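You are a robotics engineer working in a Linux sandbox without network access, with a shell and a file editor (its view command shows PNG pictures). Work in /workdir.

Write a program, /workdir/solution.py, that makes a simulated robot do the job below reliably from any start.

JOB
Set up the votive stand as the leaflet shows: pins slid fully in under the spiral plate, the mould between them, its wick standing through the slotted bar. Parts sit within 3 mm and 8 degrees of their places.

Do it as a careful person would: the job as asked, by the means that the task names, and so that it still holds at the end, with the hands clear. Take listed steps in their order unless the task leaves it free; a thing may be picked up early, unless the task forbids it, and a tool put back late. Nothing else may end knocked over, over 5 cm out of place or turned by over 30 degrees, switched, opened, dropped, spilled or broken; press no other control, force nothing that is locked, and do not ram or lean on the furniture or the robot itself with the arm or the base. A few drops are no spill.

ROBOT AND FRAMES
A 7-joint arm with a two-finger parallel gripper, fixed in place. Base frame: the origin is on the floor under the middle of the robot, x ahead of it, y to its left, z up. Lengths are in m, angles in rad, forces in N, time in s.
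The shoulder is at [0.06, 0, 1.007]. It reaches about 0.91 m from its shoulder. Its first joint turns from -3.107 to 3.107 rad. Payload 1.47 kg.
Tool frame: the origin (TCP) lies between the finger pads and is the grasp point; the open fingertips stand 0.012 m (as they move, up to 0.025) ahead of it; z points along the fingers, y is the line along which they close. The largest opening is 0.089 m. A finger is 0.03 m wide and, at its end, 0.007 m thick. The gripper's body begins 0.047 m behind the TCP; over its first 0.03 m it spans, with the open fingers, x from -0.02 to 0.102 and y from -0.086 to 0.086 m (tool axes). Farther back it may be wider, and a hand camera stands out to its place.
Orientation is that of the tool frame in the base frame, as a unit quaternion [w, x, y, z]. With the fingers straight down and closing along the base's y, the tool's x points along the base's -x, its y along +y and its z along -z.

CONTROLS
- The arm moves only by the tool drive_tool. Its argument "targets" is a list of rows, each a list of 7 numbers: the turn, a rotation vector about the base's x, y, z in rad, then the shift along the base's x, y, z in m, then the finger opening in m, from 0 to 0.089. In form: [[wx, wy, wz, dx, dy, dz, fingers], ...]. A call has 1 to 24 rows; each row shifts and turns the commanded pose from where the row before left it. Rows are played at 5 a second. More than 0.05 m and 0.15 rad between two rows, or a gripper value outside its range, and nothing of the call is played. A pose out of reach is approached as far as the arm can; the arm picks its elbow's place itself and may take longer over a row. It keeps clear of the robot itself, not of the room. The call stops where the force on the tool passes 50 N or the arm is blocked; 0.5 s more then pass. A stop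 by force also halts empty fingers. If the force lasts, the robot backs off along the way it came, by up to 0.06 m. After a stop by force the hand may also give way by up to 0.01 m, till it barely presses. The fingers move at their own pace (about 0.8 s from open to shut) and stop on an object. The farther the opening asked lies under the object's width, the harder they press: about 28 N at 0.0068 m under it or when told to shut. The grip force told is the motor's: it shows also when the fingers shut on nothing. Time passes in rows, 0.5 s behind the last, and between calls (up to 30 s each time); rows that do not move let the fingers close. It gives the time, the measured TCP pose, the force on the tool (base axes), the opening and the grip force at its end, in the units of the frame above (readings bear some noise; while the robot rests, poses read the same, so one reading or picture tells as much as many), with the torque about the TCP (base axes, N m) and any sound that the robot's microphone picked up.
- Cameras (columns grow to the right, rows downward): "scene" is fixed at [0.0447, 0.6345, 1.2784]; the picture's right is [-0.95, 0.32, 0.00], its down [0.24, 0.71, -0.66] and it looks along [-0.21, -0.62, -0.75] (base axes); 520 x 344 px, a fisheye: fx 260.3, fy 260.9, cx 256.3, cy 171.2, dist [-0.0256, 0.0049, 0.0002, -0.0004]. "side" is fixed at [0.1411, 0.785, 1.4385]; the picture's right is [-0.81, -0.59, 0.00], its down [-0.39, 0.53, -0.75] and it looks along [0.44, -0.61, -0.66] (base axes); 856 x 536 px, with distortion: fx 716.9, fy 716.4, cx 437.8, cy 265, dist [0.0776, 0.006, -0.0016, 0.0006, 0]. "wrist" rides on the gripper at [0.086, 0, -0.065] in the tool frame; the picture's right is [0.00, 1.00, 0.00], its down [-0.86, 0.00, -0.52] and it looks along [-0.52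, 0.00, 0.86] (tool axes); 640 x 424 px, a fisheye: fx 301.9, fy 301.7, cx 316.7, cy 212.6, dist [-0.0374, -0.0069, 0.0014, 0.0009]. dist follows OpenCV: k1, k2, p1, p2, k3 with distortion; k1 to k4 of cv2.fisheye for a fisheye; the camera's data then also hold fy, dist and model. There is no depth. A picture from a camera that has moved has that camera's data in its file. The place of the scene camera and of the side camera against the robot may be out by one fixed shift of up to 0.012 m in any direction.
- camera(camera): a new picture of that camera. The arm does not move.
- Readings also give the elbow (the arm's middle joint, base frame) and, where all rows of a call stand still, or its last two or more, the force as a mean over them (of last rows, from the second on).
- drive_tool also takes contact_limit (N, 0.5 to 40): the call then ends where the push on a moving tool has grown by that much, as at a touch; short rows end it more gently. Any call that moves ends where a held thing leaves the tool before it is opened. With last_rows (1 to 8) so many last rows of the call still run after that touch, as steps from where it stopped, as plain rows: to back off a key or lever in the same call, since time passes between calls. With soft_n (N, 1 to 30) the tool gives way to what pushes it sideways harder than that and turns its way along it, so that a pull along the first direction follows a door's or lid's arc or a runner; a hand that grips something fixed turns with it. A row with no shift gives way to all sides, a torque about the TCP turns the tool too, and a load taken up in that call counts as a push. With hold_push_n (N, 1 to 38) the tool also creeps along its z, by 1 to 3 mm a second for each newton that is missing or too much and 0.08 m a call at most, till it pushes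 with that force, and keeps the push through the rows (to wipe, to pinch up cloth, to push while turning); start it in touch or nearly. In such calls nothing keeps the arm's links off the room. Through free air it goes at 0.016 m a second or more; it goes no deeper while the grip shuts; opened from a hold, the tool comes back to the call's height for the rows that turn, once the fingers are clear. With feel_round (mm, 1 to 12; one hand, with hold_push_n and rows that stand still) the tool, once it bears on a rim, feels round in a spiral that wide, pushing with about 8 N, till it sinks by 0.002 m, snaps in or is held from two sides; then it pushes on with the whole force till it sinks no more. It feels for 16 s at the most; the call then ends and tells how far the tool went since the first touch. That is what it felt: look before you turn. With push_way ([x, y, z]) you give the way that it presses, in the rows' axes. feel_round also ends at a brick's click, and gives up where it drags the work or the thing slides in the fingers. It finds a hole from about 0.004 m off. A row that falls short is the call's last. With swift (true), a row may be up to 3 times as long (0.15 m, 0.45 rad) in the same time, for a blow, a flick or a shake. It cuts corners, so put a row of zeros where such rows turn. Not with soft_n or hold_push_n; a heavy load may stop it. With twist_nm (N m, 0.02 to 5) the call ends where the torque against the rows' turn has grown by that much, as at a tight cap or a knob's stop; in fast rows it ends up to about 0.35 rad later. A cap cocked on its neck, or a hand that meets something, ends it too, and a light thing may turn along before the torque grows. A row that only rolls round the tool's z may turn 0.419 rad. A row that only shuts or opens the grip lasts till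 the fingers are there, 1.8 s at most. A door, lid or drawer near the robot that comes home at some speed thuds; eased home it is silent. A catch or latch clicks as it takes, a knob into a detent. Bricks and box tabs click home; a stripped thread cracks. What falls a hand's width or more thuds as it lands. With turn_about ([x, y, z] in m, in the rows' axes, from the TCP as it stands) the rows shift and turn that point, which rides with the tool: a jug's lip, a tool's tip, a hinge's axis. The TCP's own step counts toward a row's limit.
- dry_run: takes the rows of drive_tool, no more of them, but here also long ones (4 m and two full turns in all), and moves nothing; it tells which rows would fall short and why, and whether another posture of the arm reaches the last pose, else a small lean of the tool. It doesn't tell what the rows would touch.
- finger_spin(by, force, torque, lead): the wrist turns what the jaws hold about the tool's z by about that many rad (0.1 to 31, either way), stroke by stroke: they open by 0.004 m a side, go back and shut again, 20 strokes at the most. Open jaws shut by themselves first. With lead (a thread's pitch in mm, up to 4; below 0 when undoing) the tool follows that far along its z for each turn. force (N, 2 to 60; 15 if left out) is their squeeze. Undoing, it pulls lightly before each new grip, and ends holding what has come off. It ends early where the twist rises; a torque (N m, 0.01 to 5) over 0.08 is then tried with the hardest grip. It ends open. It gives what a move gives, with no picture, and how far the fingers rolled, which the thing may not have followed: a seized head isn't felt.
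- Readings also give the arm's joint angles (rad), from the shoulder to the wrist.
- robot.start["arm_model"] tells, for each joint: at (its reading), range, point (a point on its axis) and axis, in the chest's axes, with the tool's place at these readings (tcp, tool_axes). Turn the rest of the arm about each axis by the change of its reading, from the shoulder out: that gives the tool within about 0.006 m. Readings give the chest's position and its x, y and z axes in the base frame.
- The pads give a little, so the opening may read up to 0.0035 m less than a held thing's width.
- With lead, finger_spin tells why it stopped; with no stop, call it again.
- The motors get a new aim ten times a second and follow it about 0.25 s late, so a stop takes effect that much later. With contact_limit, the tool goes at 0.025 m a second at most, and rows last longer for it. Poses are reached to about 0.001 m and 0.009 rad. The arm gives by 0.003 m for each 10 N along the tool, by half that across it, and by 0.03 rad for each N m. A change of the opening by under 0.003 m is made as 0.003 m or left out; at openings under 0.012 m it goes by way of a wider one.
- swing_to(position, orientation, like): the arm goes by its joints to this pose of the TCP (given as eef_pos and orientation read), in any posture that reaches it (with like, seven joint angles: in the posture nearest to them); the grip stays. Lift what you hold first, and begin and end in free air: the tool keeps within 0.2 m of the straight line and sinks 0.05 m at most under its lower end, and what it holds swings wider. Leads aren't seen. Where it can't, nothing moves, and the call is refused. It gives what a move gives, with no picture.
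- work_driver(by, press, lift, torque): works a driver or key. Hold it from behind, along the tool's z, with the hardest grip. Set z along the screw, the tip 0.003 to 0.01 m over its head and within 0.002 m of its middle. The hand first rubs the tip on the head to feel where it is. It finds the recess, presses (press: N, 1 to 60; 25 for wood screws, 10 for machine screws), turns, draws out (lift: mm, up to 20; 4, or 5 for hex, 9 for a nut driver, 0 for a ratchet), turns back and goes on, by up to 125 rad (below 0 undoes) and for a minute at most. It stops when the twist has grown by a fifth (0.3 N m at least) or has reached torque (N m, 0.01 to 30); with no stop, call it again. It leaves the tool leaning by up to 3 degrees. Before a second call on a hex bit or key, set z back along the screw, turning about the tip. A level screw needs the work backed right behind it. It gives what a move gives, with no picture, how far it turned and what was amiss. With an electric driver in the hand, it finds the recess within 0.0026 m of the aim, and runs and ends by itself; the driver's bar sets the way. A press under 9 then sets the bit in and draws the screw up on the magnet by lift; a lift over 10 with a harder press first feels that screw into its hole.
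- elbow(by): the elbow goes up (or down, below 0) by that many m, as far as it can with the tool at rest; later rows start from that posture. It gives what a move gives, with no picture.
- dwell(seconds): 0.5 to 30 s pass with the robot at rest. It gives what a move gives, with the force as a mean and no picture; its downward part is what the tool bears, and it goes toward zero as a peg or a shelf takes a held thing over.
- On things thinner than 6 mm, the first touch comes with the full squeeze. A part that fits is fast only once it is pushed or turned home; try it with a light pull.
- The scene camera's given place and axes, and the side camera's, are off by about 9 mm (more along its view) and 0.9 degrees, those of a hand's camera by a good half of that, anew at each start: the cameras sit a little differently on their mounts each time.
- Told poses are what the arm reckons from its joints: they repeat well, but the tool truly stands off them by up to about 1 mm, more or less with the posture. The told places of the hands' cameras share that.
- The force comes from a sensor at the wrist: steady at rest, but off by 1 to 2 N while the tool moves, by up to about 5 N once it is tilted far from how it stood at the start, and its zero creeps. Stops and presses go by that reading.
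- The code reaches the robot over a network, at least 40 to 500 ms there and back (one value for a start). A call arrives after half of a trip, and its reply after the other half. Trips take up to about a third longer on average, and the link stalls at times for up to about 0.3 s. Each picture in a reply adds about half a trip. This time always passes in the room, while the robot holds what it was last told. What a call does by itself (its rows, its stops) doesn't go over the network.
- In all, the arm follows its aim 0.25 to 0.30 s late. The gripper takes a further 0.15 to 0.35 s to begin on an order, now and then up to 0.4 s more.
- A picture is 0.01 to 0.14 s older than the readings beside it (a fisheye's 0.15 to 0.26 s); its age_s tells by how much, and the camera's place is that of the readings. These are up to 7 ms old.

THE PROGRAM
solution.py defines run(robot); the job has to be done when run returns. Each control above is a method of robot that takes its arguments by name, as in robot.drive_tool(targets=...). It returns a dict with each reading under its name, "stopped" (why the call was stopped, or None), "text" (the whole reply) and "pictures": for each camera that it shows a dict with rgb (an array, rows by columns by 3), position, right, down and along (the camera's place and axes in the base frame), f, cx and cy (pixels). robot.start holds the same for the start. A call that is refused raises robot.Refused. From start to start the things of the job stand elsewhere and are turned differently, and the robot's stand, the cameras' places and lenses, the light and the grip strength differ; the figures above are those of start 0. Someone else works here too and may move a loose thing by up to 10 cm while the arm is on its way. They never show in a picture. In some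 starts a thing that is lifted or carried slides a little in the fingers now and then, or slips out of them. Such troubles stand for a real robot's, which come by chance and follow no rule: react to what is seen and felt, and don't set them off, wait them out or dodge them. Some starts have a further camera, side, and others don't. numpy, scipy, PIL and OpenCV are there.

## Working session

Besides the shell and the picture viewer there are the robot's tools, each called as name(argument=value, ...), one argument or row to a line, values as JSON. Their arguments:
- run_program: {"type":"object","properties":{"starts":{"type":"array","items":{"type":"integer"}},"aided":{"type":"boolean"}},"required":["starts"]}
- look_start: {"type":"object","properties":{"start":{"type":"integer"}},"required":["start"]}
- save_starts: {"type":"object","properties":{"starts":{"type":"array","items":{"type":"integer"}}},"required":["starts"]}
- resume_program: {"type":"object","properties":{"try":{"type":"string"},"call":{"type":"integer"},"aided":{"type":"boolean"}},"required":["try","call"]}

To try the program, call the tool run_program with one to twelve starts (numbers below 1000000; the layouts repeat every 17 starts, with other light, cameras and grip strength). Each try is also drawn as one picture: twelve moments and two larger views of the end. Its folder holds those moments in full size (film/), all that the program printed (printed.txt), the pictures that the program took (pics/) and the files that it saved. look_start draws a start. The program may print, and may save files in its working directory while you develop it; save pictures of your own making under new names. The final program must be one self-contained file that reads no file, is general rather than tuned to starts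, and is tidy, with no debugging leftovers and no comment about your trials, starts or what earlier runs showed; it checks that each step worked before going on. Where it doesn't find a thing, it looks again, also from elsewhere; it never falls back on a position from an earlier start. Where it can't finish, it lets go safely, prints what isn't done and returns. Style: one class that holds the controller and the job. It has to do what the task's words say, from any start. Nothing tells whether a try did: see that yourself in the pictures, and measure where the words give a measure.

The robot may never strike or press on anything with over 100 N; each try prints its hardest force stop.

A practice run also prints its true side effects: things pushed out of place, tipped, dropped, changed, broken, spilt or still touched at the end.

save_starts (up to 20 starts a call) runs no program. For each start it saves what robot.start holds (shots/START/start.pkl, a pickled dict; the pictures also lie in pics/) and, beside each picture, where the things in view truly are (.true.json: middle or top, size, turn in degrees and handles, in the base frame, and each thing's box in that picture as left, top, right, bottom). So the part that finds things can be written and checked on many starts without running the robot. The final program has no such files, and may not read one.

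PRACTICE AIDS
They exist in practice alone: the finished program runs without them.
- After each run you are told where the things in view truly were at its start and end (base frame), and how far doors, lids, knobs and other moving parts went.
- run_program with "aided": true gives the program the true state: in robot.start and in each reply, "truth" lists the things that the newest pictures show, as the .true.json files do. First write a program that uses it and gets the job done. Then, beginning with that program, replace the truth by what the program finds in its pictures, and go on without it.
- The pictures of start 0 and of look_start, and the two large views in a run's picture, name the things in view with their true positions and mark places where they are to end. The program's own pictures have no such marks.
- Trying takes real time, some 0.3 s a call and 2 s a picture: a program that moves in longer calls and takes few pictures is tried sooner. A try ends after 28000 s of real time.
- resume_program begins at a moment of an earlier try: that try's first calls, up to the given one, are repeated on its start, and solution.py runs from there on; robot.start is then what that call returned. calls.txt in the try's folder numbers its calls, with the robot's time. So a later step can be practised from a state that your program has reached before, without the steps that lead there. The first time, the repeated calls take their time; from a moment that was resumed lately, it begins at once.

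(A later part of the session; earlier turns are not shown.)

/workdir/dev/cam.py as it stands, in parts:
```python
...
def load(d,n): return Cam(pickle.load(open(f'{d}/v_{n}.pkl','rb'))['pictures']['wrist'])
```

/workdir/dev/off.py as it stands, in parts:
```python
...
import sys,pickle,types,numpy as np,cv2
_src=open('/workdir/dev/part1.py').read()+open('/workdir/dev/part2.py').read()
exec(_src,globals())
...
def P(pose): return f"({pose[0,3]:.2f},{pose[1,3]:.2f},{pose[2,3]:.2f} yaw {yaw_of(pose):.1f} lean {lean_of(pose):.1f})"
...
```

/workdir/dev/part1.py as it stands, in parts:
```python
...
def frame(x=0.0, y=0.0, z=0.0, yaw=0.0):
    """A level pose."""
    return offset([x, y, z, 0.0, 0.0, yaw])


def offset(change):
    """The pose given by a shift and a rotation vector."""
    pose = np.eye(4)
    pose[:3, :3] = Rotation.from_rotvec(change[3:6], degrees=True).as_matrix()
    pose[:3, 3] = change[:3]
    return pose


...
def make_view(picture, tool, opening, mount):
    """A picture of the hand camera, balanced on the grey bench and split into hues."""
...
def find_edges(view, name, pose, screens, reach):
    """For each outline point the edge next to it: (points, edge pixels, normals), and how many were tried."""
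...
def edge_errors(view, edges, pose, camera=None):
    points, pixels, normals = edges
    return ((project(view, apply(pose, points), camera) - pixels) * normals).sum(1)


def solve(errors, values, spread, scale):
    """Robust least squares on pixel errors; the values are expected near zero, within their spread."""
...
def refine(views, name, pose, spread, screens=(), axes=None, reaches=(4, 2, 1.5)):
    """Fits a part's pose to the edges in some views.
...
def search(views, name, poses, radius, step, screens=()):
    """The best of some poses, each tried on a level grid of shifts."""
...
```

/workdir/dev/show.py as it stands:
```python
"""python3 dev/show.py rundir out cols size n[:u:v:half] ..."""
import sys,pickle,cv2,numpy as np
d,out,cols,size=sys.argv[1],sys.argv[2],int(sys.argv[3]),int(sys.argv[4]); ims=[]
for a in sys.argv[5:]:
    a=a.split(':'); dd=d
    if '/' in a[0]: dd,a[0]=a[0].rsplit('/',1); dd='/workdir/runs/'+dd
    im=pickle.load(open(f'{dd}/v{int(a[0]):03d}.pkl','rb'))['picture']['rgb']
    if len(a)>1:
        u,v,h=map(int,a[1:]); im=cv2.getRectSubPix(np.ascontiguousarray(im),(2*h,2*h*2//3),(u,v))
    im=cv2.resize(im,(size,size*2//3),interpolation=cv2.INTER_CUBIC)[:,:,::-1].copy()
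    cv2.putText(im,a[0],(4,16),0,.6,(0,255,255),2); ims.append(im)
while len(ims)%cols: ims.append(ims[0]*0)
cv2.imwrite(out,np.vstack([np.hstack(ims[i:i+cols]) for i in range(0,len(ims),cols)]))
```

run_program(
  starts=[0,1,2,3],
)

```text
start 0: the program ran to its end; ended at 82 s after 49 calls; force stops 0; side effects: none; picture: runs/008_start0/film.png
truly, at the start (base frame, m): sliding pin middle [0.518, 0.394, 0.736], turned -93.0 degrees; sliding pin middle [0.538, 0.477, 0.736], turned -67.0 degrees; sliding pin middle [0.456, 0.396, 0.736], turned -72.0 degrees; sliding pin middle [0.653, 0.503, 0.736], turned -82.0 degrees; spiral plate middle [0.454, 0.151, 0.733], turned -120.0 degrees; votive mould middle [0.666, 0.411, 0.745], turned 107.0 degrees; short wooden wick middle [0.672, 0.175, 0.763], turned -90.0 degrees; slotted bar middle [0.672, 0.065, 0.735], turned -90.0 degrees
truly, at the end (base frame, m): sliding pin middle [0.576, 0.35, 0.746], turned 8.0 degrees; sliding pin middle [0.538, 0.477, 0.736], turned -67.0 degrees; sliding pin middle [0.456, 0.396, 0.736], turned -72.0 degrees; sliding pin middle [0.653, 0.503, 0.736], turned -82.0 degrees; spiral plate middle [0.454, 0.151, 0.733], turned -120.0 degrees; votive mould middle [0.666, 0.411, 0.745], turned 107.0 degrees; short wooden wick middle [0.672, 0.175, 0.763], turned -90.0 degrees; slotted bar middle [0.672, 0.065, 0.735], turned -90.0 degrees; votive stand leaflet middle [0.817, 0.288, 0.848], turned -88.0 degrees
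late(457.46,156.47,718.75 yaw -119.1 lean 0.0) pin(453.26,394.95,718.75 yaw -163.0 lean 0.0) pin(650.13,503.15,718.75 yaw 101.2 lean 0.0) pin(535.13,475.72,718.75 yaw 115.7 lean 0.0) pin(516.24,392.78,718.75 yaw 178.2 lean 0.0) leaflet (831.57,286.33,826.65 yaw 3.0 lean 30.0) (cpu 4.0)
[  52.6] plan pin pick (509.24,393.01,757.52 yaw -1.8 lean 0.0) place (624.07,300.73,760.52 yaw -179.5 lean 0.0) 
[  58.4] set_fingers 22.0 -> 22.4 force 0.1 F [0.1, 0.8, -0.1] 
[  63.4] look 10 (509.10,393.90,807.60 yaw -1.8 lean 0.2) w 22.4 F [-0.1, 0.1, -0.3]
[  63.4]    refine pin [10] (516.24,393.78,718.75 yaw 178.2 lean 0.0) -> (516.44,393.70,718.75 yaw 177.2 lean 0.0) support 0.99
[  66.5] look 11 (509.20,394.00,784.60 yaw -2.6 lean 0.3) w 22.4 F [-0.1, 0.4, 0.0]
[  66.5]    refine pin [11] (516.44,393.70,718.75 yaw 177.2 lean 0.0) -> (516.37,393.55,718.75 yaw 177.5 lean 0.0) support 0.99
[  68.0] settle miss [ 0.48  0.12 -0.55] turn [-0.01 -0.57 -0.14] 
[  70.2] drive {'contact_limit': 4} -> (509.10,393.50,758.60 yaw -2.6 lean 0.7) miss [-0.6 -0.5  1.1]  F [-0.1, 0.5, 0.6] w 22.4  
[  71.8] set_fingers 0.0 -> 8.2 force 28.3 F [0.1, 0.0, 0.4] 
[  74.5] look 12 (509.50,394.10,772.20 yaw -2.6 lean 0.6) w 8.2 F [0.0, 0.3, 0.1]
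[  74.5]    refine pin [12] (516.37,394.35,733.35 yaw 177.5 lean 0.0) -> (516.16,393.83,733.38 yaw 176.4 lean 0.3) support 0.89
[  81.6] !! drive raised the arm stopped: stopped in row 24: the held thing left the tool; the commanded pose is now the measured one
Traceback (most recent call last):
  File "solution.py", line 944, in run
    try: job.run()
         ~~~~~~~^^
  File "solution.py", line 880, in run
    self.fit(step)
    ~~~~~~~~^^^^^^
  File "solution.py", line 869, in fit
    seat = getattr(self, "put_" + name)(PLACES[step] @ spin)
  File "solution.py", line 823, in put_pin
    seat = self.approach(place, 14)
  File "solution.py", line 813, in approach
    self.travel(frame(z=height) @ self.base @ place @ inv(self.held.pose))
    ~~~~~~~~~~~^^^^^^^^^^^^^^^^^^^^^^^^^^^^^^^^^^^^^^^^^^^^^^^^^^^^^^^^^^^
  File "solution.py", line 615, in travel
    self.drive(pose, pace)
    ~~~~~~~~~~^^^^^^^^^^^^
  File "solution.py", line 925, in g
    try: r = f(self, *a, **k)
             ~^^^^^^^^^^^^^^^
  File "solution.py", line 551, in drive
    raise RuntimeError(f"the arm stopped: {self.reading['stopped']}")
RuntimeError: the arm stopped: stopped in row 24: the held thing left the tool; the commanded pose is now the measured one

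cpu 5.207455401

start 1: the program ran to its end; ended at 253 s after 193 calls; force stops 0; side effects: none; picture: runs/008_start1/film.png
truly, at the start (base frame, m): sliding pin middle [0.427, 0.313, 0.736], turned 153.0 degrees; sliding pin middle [0.452, 0.387, 0.736], turned -90.0 degrees; sliding pin middle [0.563, 0.411, 0.736], turned -90.0 degrees; sliding pin middle [0.545, 0.441, 0.736], turned -73.0 degrees; spiral plate middle [0.452, 0.193, 0.733], turned -77.0 degrees; votive mould middle [0.663, 0.423, 0.745], turned 112.0 degrees; short wooden wick middle [0.672, 0.175, 0.763], turned -90.0 degrees; slotted bar middle [0.672, 0.065, 0.735], turned -90.0 degrees; votive stand leaflet middle [0.819, 0.311, 0.848], turned -93.0 degrees
truly, at the end (base frame, m): sliding pin middle [0.587, 0.332, 0.739], turned 0.0 degrees; sliding pin middle [0.555, 0.301, 0.739], turned -90.0 degrees; sliding pin middle [0.618, 0.301, 0.739], turned 0.0 degrees; sliding pin middle [0.587, 0.269, 0.739], turned -2.0 degrees; spiral plate middle [0.452, 0.193, 0.733], turned -77.0 degrees; votive mould middle [0.663, 0.423, 0.745], turned 112.0 degrees; short wooden wick middle [0.672, 0.175, 0.763], turned -90.0 degrees; slotted bar middle [0.672, 0.065, 0.735], turned -90.0 degrees; votive stand leaflet middle [0.819, 0.311, 0.848], turned -93.0 degrees
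771.30 yaw 0.3 lean 0.7) w 8.0 F [0.1, -0.1, -0.2]
[ 217.2]    refine pin [36] (450.34,386.93,732.96 yaw 90.4 lean 0.0) -> (450.55,387.10,733.01 yaw 92.1 lean 0.2) support 0.95
[ 222.2] look 37 (546.00,299.30,774.50 yaw -1.3 lean 1.2) w 8.0 F [0.2, 0.0, -0.1]
[ 222.2]    refine pin [37] (553.95,298.99,736.28 yaw 90.5 lean 0.5) -> (553.39,299.22,736.28 yaw 88.1 lean 0.5) support 0.70
[ 222.2]    refine base [37] (586.07,300.35,719.36 yaw -89.5 lean 0.0) -> (586.49,300.85,719.36 yaw -89.4 lean 0.0) support 0.74
[ 223.9] settle miss [-0.49  0.03  0.07] turn [ 0.23 -0.19 -0.24] 
[ 226.9] drive {'contact_limit': 2.5} -> (543.20,300.30,760.90 yaw 1.0 lean 1.5) miss [0.3 0.4 4.4] stopped in row 12: the force on the tool changed b F [0.2, 0.1, 0.5] w 8.0  
[ 226.9] lower touched True height 3.36 
[ 229.6] drive {'contact_limit': 3} -> (546.10,300.40,760.90 yaw 1.0 lean 1.5) miss [-5.1  0.1  0. ] stopped in row 11: the force on the tool changed b F [-0.4, -0.3, 0.0] w 8.0  
[ 230.7] look 38 (546.10,300.40,760.90 yaw 1.0 lean 1.5) w 8.0 F [-0.2, -0.3, 0.0]
[ 232.4] set_fingers 18.0 -> 17.7 force 0.0 F [0.3, -0.1, -0.1] 
[ 234.8] look 39 (546.10,299.90,790.90 yaw 1.0 lean 1.5) w 17.7 F [0.2, -0.1, -0.2]
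[ 239.3] look 40 (454.10,231.30,966.10 yaw -0.1 lean 35.7) w 17.7 F [0.7, -0.6, 0.1]
[ 242.3] look 41 (454.20,450.40,965.50 yaw 0.0 lean 35.9) w 17.7 F [1.0, -0.7, 0.1]
[ 242.3] survey bar(672.87,65.92,731.36 yaw 91.1 lean 0.0) wick(673.44,176.17,723.36 yaw -86.0 lean 0.0) mould(660.86,425.09,719.36 yaw 45.0 lean 0.0) plate(450.20,200.73,719.36 yaw 104.4 lean 0.0) leaflet (831.65,306.41,827.27 yaw -3.0 lean 30.0) (cpu 3.1)
[ 242.3] plan plate pick (451.40,264.72,753.22 yaw -91.1 lean 0.0) place (568.43,238.83,763.22 yaw 74.0 lean 0.0) 
[ 246.9] set_fingers 24.0 -> 23.6 force 0.0 F [0.9, -0.5, 0.1] 
[ 253.1] look 42 (451.00,265.20,802.60 yaw -90.9 lean 0.1) w 23.6 F [0.2, -0.3, -0.1]
[ 253.1]    refine plate [42] (451.20,201.73,719.36 yaw 104.4 lean 0.0) -> (451.22,202.04,719.36 yaw 103.1 lean 0.0) support 0.48
Traceback (most recent call last):
  File "solution.py", line 944, in run
    try: job.run()
         ~~~~~~~^^
  File "solution.py", line 880, in run
    self.fit(step)
    ~~~~~~~~^^^^^^
  File "solution.py", line 868, in fit
    self.take(name, pose, grasp)
    ~~~~~~~~~^^^^^^^^^^^^^^^^^^^
  File "solution.py", line 777, in take
    raise RuntimeError(f"the {name} is no longer where it was")
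RuntimeError: the plate is no longer where it was

cpu 20.183397872

start 2: the program ran to its end; ended at 144 s after 88 calls; force stops 0; side effects: none; picture: runs/008_start2/film.png
truly, at the start (base frame, m): sliding pin middle [0.627, 0.399, 0.736], turned -56.0 degrees; sliding pin middle [0.509, 0.401, 0.736], turned -107.0 degrees; sliding pin middle [0.475, 0.328, 0.736], turned -112.0 degrees; sliding pin middle [0.641, 0.434, 0.736], turned -82.0 degrees; spiral plate middle [0.445, 0.071, 0.733], turned 70.0 degrees; votive mould middle [0.705, 0.436, 0.745], turned 106.0 degrees; short wooden wick middle [0.672, 0.125, 0.763], turned -90.0 degrees; slotted bar middle [0.672, 0.008, 0.735], turned -88.0 degrees
truly, at the end (base frame, m): sliding pin middle [0.588, 0.211, 0.731], turned 5.0 degrees; sliding pin middle [0.509, 0.401, 0.736], turned -107.0 degrees; sliding pin middle [0.619, 0.25, 0.739], turned 0.0 degrees; sliding pin middle [0.641, 0.434, 0.736], turned -82.0 degrees; spiral plate middle [0.445, 0.071, 0.733], turned 70.0 degrees; votive mould middle [0.705, 0.436, 0.745], turned 106.0 degrees; short wooden wick middle [0.672, 0.125, 0.763], turned -90.0 degrees; slotted bar middle [0.672, 0.008, 0.735], turned -88.0 degrees; votive stand leaflet middle [0.87, 0.228, 0.848], turned -91.0 degrees
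.73,718.78 yaw 97.3 lean 0.0) pin(626.24,400.22,718.78 yaw 123.0 lean 0.0) pin(508.06,401.71,718.78 yaw 166.0 lean 0.0) leaflet (883.83,226.64,826.69 yaw 0.0 lean 30.0) (cpu 3.3)
[ 115.7] plan pin pick (620.37,396.41,757.55 yaw 33.0 lean 0.0) place (586.91,212.14,760.55 yaw 90.3 lean 0.0) 
[ 121.0] set_fingers 22.0 -> 21.5 force 0.1 F [0.0, 0.2, -0.1] 
[ 125.1] drive {} -> (620.60,396.50,805.20 yaw 32.8 lean 0.3) miss [ 0.2  0.1 -2.4]  F [0.1, 0.0, -0.2] w 21.5  
[ 126.5] look 18 (620.60,396.50,805.50 yaw 32.7 lean 0.2) w 21.5 F [0.1, 0.0, 0.0]
[ 126.5]    refine pin [18] (626.24,399.22,718.78 yaw 123.0 lean 0.0) -> (626.06,398.92,718.78 yaw 124.2 lean 0.0) support 1.00
[ 129.6] look 19 (620.30,393.60,783.20 yaw 33.9 lean 0.4) w 21.5 F [-0.2, 0.1, 0.2]
[ 129.6]    refine pin [19] (626.06,398.92,718.78 yaw 124.2 lean 0.0) -> (626.07,398.51,718.78 yaw 124.6 lean 0.0) support 1.00
[ 132.3] settle miss [-0.09 -0.49 -0.45] turn [0.51 0.28 0.1 ] 
[ 134.8] drive {'contact_limit': 4} -> (620.40,394.30,757.00 yaw 34.7 lean 0.6) miss [ 0.1  0.4 -0.6]  F [0.1, 0.1, 0.2] w 21.5  
[ 136.7] set_fingers 0.0 -> 7.9 force 27.5 F [0.0, 0.0, 0.2] 
[ 139.5] look 20 (620.80,394.30,771.40 yaw 34.7 lean 0.6) w 7.9 F [-0.1, -0.1, -0.1]
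[ 139.5]    refine pin [20] (626.37,398.51,732.88 yaw 124.6 lean 0.0) -> (626.24,398.52,732.88 yaw 124.5 lean 0.4) support 1.00
[ 144.2] !! drive raised the arm stopped: stopped in row 11: the held thing left the tool; the commanded pose is now the measured one
Traceback (most recent call last):
  File "solution.py", line 944, in run
    try: job.run()
         ~~~~~~~^^
  File "solution.py", line 880, in run
    self.fit(step)
    ~~~~~~~~^^^^^^
  File "solution.py", line 869, in fit
    seat = getattr(self, "put_" + name)(PLACES[step] @ spin)
  File "solution.py", line 823, in put_pin
    seat = self.approach(place, 14)
  File "solution.py", line 813, in approach
    self.travel(frame(z=height) @ self.base @ place @ inv(self.held.pose))
    ~~~~~~~~~~~^^^^^^^^^^^^^^^^^^^^^^^^^^^^^^^^^^^^^^^^^^^^^^^^^^^^^^^^^^^
  File "solution.py", line 615, in travel
    self.drive(pose, pace)
    ~~~~~~~~~~^^^^^^^^^^^^
  File "solution.py", line 925, in g
    try: r = f(self, *a, **k)
             ~^^^^^^^^^^^^^^^
  File "solution.py", line 551, in drive
    raise RuntimeError(f"the arm stopped: {self.reading['stopped']}")
RuntimeError: the arm stopped: stopped in row 11: the held thing left the tool; the commanded pose is now the measured one

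cpu 9.002086836

start 3: the program ran to its end; ended at 215 s after 93 calls; force stops 0; side effects: none; picture: runs/008_start3/film.png
truly, at the start (base frame, m): sliding pin middle [0.619, 0.373, 0.736], turned -33.0 degrees; sliding pin middle [0.628, 0.451, 0.736], turned 68.0 degrees; sliding pin middle [0.558, 0.393, 0.736], turned -125.0 degrees; sliding pin middle [0.435, 0.325, 0.736], turned 162.0 degrees; spiral plate middle [0.419, 0.153, 0.733], turned 149.0 degrees; votive mould middle [0.72, 0.425, 0.745], turned 102.0 degrees; short wooden wick middle [0.672, 0.125, 0.763], turned -90.0 degrees; slotted bar middle [0.672, 0.015, 0.735], turned -90.0 degrees
truly, at the end (base frame, m): sliding pin middle [0.619, 0.373, 0.736], turned -33.0 degrees; sliding pin middle [0.628, 0.451, 0.736], turned 68.0 degrees; sliding pin middle [0.558, 0.393, 0.736], turned -125.0 degrees; sliding pin middle [0.618, 0.251, 0.739], turned -91.0 degrees; spiral plate middle [0.419, 0.153, 0.733], turned 149.0 degrees; votive mould middle [0.72, 0.425, 0.745], turned 102.0 degrees; short wooden wick middle [0.672, 0.125, 0.763], turned -90.0 degrees; slotted bar middle [0.672, 0.015, 0.735], turned -90.0 degrees; weight pin middle [0.532, 0.68, 0.754], turned 90.0 degrees; small funnel middle [0.587, 0.68, 0.745], turned 90.0 degrees; pouring bridge middle [0.662, 0.735, 0.732], turned -90.0 degrees; register cone middle [0.502, 0.745, 0.73], turned 90.0 degrees; master pot middle [0.577, 0.78, 0.744], turned 90.0 degrees; register cone middle [0.502, 0.8, 0.73], turned 90.0 degrees
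} -> (432.60,317.00,757.20 yaw 74.0 lean 0.5) miss [ 0.2 -0.3 -0.7]  F [0.4, -0.3, -0.2] w 22.0  
[ 137.1] set_fingers 0.0 -> 8.0 force 28.1 F [0.3, -0.2, 0.0] 
[ 140.2] look 16 (432.20,316.70,771.50 yaw 74.0 lean 0.5) w 8.0 F [-0.2, -0.2, -0.2]
[ 140.2]    refine pin [16] (434.11,323.99,733.34 yaw 73.8 lean 0.0) -> (433.95,323.71,733.37 yaw 72.9 lean 0.4) support 0.94
[ 149.7] look 17 (625.40,250.60,774.90 yaw -177.9 lean 0.5) w 8.0 F [0.2, 0.1, -0.5]
[ 149.7]    refine pin [17] (618.02,250.00,736.81 yaw -179.0 lean 0.2) -> (616.59,250.15,736.76 yaw -178.0 lean 0.2) support 0.84
[ 149.7]    refine base [17] (586.71,249.60,719.14 yaw -88.9 lean 0.0) -> (586.55,248.94,719.14 yaw -88.9 lean 0.0) support 0.98
[ 151.8] settle miss [ 0.04 -0.03 -0.79] turn [0.46 0.14 0.87] 
[ 154.9] drive {'contact_limit': 2.5} -> (630.50,249.60,760.40 yaw -177.9 lean 1.0) miss [-0.4  0.   4.1] stopped in row 11: the force on the tool changed b F [0.2, 0.2, 0.3] w 8.0  
[ 154.9] lower touched True height 3.11 
[ 158.1] drive {'contact_limit': 3} -> (627.40,249.90,760.70 yaw -178.4 lean 0.9) miss [4.9 0.3 0.3] stopped in row 11: the force on the tool changed b F [0.6, -0.4, -0.7] w 8.0  
[ 159.5] look 18 (627.40,249.90,760.70 yaw -178.4 lean 0.9) w 8.0 F [0.4, -0.3, -0.6]
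[ 162.0] set_fingers 18.0 -> 17.5 force 0.0 F [-0.2, -0.1, -0.4] 
[ 165.2] look 19 (626.90,250.10,790.00 yaw -178.4 lean 0.9) w 17.5 F [0.3, -0.2, 0.2]
[ 176.5] look 20 (455.70,180.30,966.10 yaw 0.4 lean 35.9) w 17.5 F [0.0, -0.1, -0.3]
[ 180.8] look 21 (454.90,399.20,965.50 yaw -0.1 lean 35.7) w 17.5 F [0.1, -0.2, -0.3]
[ 188.1] look 22 (364.80,488.70,966.30 yaw 0.0 lean 36.3) w 17.5 F [-0.3, -0.6, -0.3]
[ 193.9] look 23 (365.20,90.20,965.70 yaw 0.0 lean 35.7) w 17.5 F [0.1, -0.4, -0.2]
[ 208.3] look 24 (565.00,88.90,966.70 yaw -0.4 lean 36.4) w 17.5 F [0.3, -0.5, -0.3]
[ 214.6] look 25 (565.10,489.60,966.40 yaw 0.1 lean 36.0) w 17.5 F [0.2, -0.3, -0.5]
[ 214.6] !! survey raised no upright pin is in sight
Traceback (most recent call last):
  File "solution.py", line 944, in run
    try: job.run()
         ~~~~~~~^^
  File "solution.py", line 880, in run
    self.fit(step)
    ~~~~~~~~^^^^^^
  File "solution.py", line 866, in fit
    pose = self.survey(name)
  File "solution.py", line 925, in g
    try: r = f(self, *a, **k)
             ~^^^^^^^^^^^^^^^
  File "solution.py", line 717, in survey
    raise RuntimeError(f"no upright {wanted} is in sight")
RuntimeError: no upright pin is in sight

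cpu 76.369713139
```

```bash
cd /workdir; grep -E "refine base|calibrate|survey" runs/008_start3/printed.txt | cut -c1-330; grep -E "calibrate" runs/008_start*/printed.txt; python3 dev/show.py runs/008_start3 /tmp/m.png 3 520 1 2 4 8 9 20 008_start1/41 008_start1/42 008_start1/40
```

```text
[   8.1]    refine base [1] (588.00,248.00,720.00 yaw 90.0 lean 0.0) -> (588.39,248.11,720.00 yaw 90.5 lean 0.0) support 1.00
[   8.1]    refine base [1] (588.39,248.11,720.00 yaw 90.5 lean 0.0) -> (588.49,248.15,719.27 yaw 90.5 lean 0.0) support 1.00
[  14.0]    refine base [2] (589.99,249.65,719.27 yaw -89.5 lean 0.0) -> (589.46,249.75,719.35 yaw -89.5 lean 0.4) support 1.00
[  19.9]    refine base [3] (585.49,252.65,719.27 yaw -89.5 lean 0.0) -> (586.09,251.94,719.24 yaw -89.4 lean 0.4) support 0.99
[  24.4]    refine base [4] (585.49,252.65,719.27 yaw -89.5 lean 0.0) -> (586.21,251.75,717.92 yaw -89.3 lean 0.2) support 0.97
[  30.5]    refine base [5] (589.99,249.65,719.27 yaw -89.5 lean 0.0) -> (588.99,249.89,718.28 yaw -89.4 lean 0.1) support 1.00
[  36.5]    refine base [6] (586.99,246.65,719.27 yaw -89.5 lean 0.0) -> (586.58,247.63,717.68 yaw -89.4 lean 0.1) support 1.00
[  41.6]    refine base [7] (586.99,246.65,719.27 yaw -89.5 lean 0.0) -> (586.26,247.15,719.59 yaw -89.5 lean 0.4) support 1.00
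[  41.6] calibrate mount [-0.47  2.53  0.16] [ 0.04 -0.09 -0.49] base (586.71,249.60,719.14 yaw -88.9 lean 0.0) 
[  93.6] survey pin(430.49,323.16,719.14 yaw 73.5 lean 0.0) leaflet (847.82,145.60,827.05 yaw 0.0 lean 30.0) (cpu 39.1)
[ 149.7]    refine base [17] (586.71,249.60,719.14 yaw -88.9 lean 0.0) -> (586.55,248.94,719.14 yaw -88.9 lean 0.0) support 0.98
[ 214.6] !! survey raised no upright pin is in sight
    pose = self.survey(name)
  File "solution.py", line 717, in survey
runs/008_start0/printed.txt:[  42.5] calibrate mount [ 1.14 -3.67  1.32] [-0.15 -0.31 -0.5 ] base (585.57,300.39,718.75 yaw -89.5 lean 0.0) 
runs/008_start1/printed.txt:[  34.7] calibrate mount [-3.85 -3.89  4.3 ] [-0.05 -0.03 -0.96] base (586.07,300.35,719.36 yaw -89.5 lean 0.0) 
runs/008_start2/printed.txt:[  38.0] calibrate mount [ 4.29 -4.34 -1.12] [-0.14  0.06  0.02] base (586.73,250.64,718.78 yaw -89.7 lean 0.0) 
runs/008_start3/printed.txt:[  41.6] calibrate mount [-0.47  2.53  0.16] [ 0.04 -0.09 -0.49] base (586.71,249.60,719.14 yaw -88.9 lean 0.0) 
```

View /tmp/m.png

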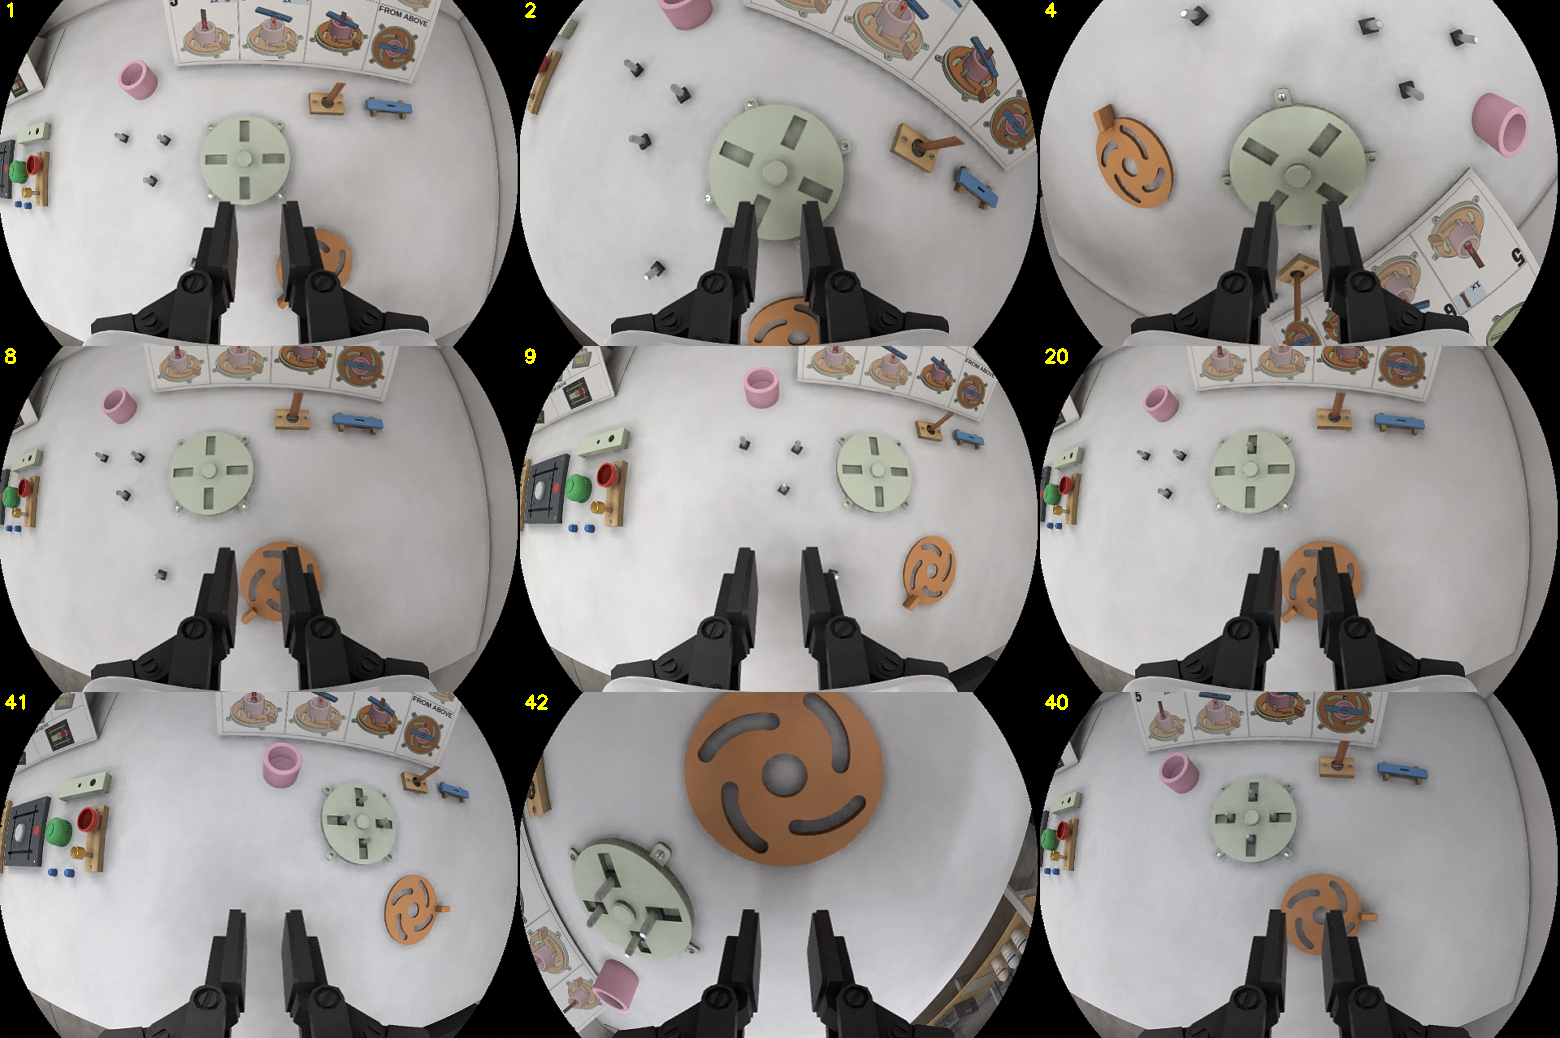

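```bash
cd /workdir; python3 - <<'E'
import cv2,numpy as np
a=[cv2.imread(f'runs/008_start{k}/film.png')[600:,640:] for k in (0,2)]
cv2.imwrite('/tmp/m.png',np.hstack(a))
E
cat > /tmp/t.py <<'E'
import sys; sys.path.insert(0,'/workdir/dev')
import off; from off import *
import glob
def DD(d,n): return pickle.load(open(f'/workdir/runs/{d}/v{n:03d}.pkl','rb'))
for d in ['006_start14','008_start0','008_start1','008_start2','008_start3']:
  base=DD(d,2)['base']; S={}
  for n in range(1,10):
    o=DD(d,n); v=make_view(o['picture'],o['tool'],o['width'],np.eye(4))
    pose,_=search([v],'base',[base],18,1.5); pose,q=refine([v],'base',pose,[5,5,8,1,1,3]); S[n]=(v,find_edges(v,'base',pose,[],1.5)[0])
  for use in (range(2,8),range(1,10)):
    seen=[S[n] for n in use]
    def errors(v):
        b, mount = base @ frame(*v[6:10]), offset(v[:6])
        return np.concatenate([edge_errors(view, edges, b, view.told @ mount) for view, edges in seen]) + v[10]
    values=np.zeros(11)
    for scale in (20,2,.5): values=solve(errors,values,[5,5,5,1,1,1,10,10,10,3,.2],scale)
    b=base@frame(*values[6:10]); m=offset(values[:6])
    print(d,np.round(values[:6],2),P(b),round(values[10],2),np.round([np.sqrt(np.mean((edge_errors(v,e,b,v.told@m)+values[10])**2)) for v,e in S.values()],2))
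E
python3 /tmp/t.py
```

```text
006_start14 [-1.78 -0.74 -4.8  -0.47  0.36 -0.35] (586.82,150.36,718.72 yaw -89.9 lean 0.0) -0.04 [0.22 0.25 0.2  0.16 0.16 0.22 0.24 0.18 0.26]
006_start14 [-1.9  -0.71 -4.97 -0.46  0.39 -0.31] (586.82,150.36,718.74 yaw -90.0 lean 0.0) -0.01 [0.23 0.24 0.2  0.17 0.17 0.23 0.25 0.18 0.17]
008_start0 [ 1.14 -3.67  1.32 -0.15 -0.31 -0.5 ] (585.57,300.39,718.75 yaw -89.5 lean 0.0) 0.01 [0.6  0.61 0.2  0.19 0.16 0.23 0.17 0.65 0.69]
008_start0 [ 2.53 -3.17  1.33 -0.03 -0.66 -0.07] (585.58,300.36,718.76 yaw -90.0 lean 0.0) 0.01 [0.29 0.6  0.21 0.19 0.17 0.26 0.17 0.21 0.19]
008_start1 [-3.85 -3.89  4.3  -0.05 -0.03 -0.96] (586.07,300.35,719.36 yaw -89.5 lean 0.0) 0.0 [0.64 0.82 0.32 0.19 0.14 0.16 0.23 0.63 0.61]
008_start1 [-2.62 -3.16  4.61  0.15 -0.32 -0.57] (586.10,300.31,719.34 yaw -90.0 lean 0.0) 0.01 [0.26 0.81 0.36 0.24 0.14 0.17 0.22 0.21 0.19]
008_start2 [ 4.29 -4.34 -1.12 -0.14  0.06  0.02] (586.73,250.64,718.78 yaw -89.7 lean 0.0) -0.09 [0.44 0.25 0.19 0.17 0.17 0.26 0.21 0.52 0.66]
008_start2 [ 3.52 -4.23 -1.18 -0.11  0.26  0.33] (586.70,250.63,718.80 yaw -90.0 lean 0.0) -0.07 [0.21 0.23 0.19 0.17 0.16 0.29 0.23 0.13 0.14]
008_start3 [-0.47  2.53  0.16  0.04 -0.09 -0.49] (586.71,249.60,719.14 yaw -88.9 lean 0.0) 0.0 [0.5  0.28 0.17 0.15 0.16 0.21 0.28 1.1  1.63]
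008_start3 [ 1.41  3.1   0.36  0.19 -0.56  0.62] (586.75,249.64,719.14 yaw -90.1 lean 0.0) -0.0 [0.25 0.31 0.16 0.16 0.18 0.26 0.29 0.21 0.16]
```

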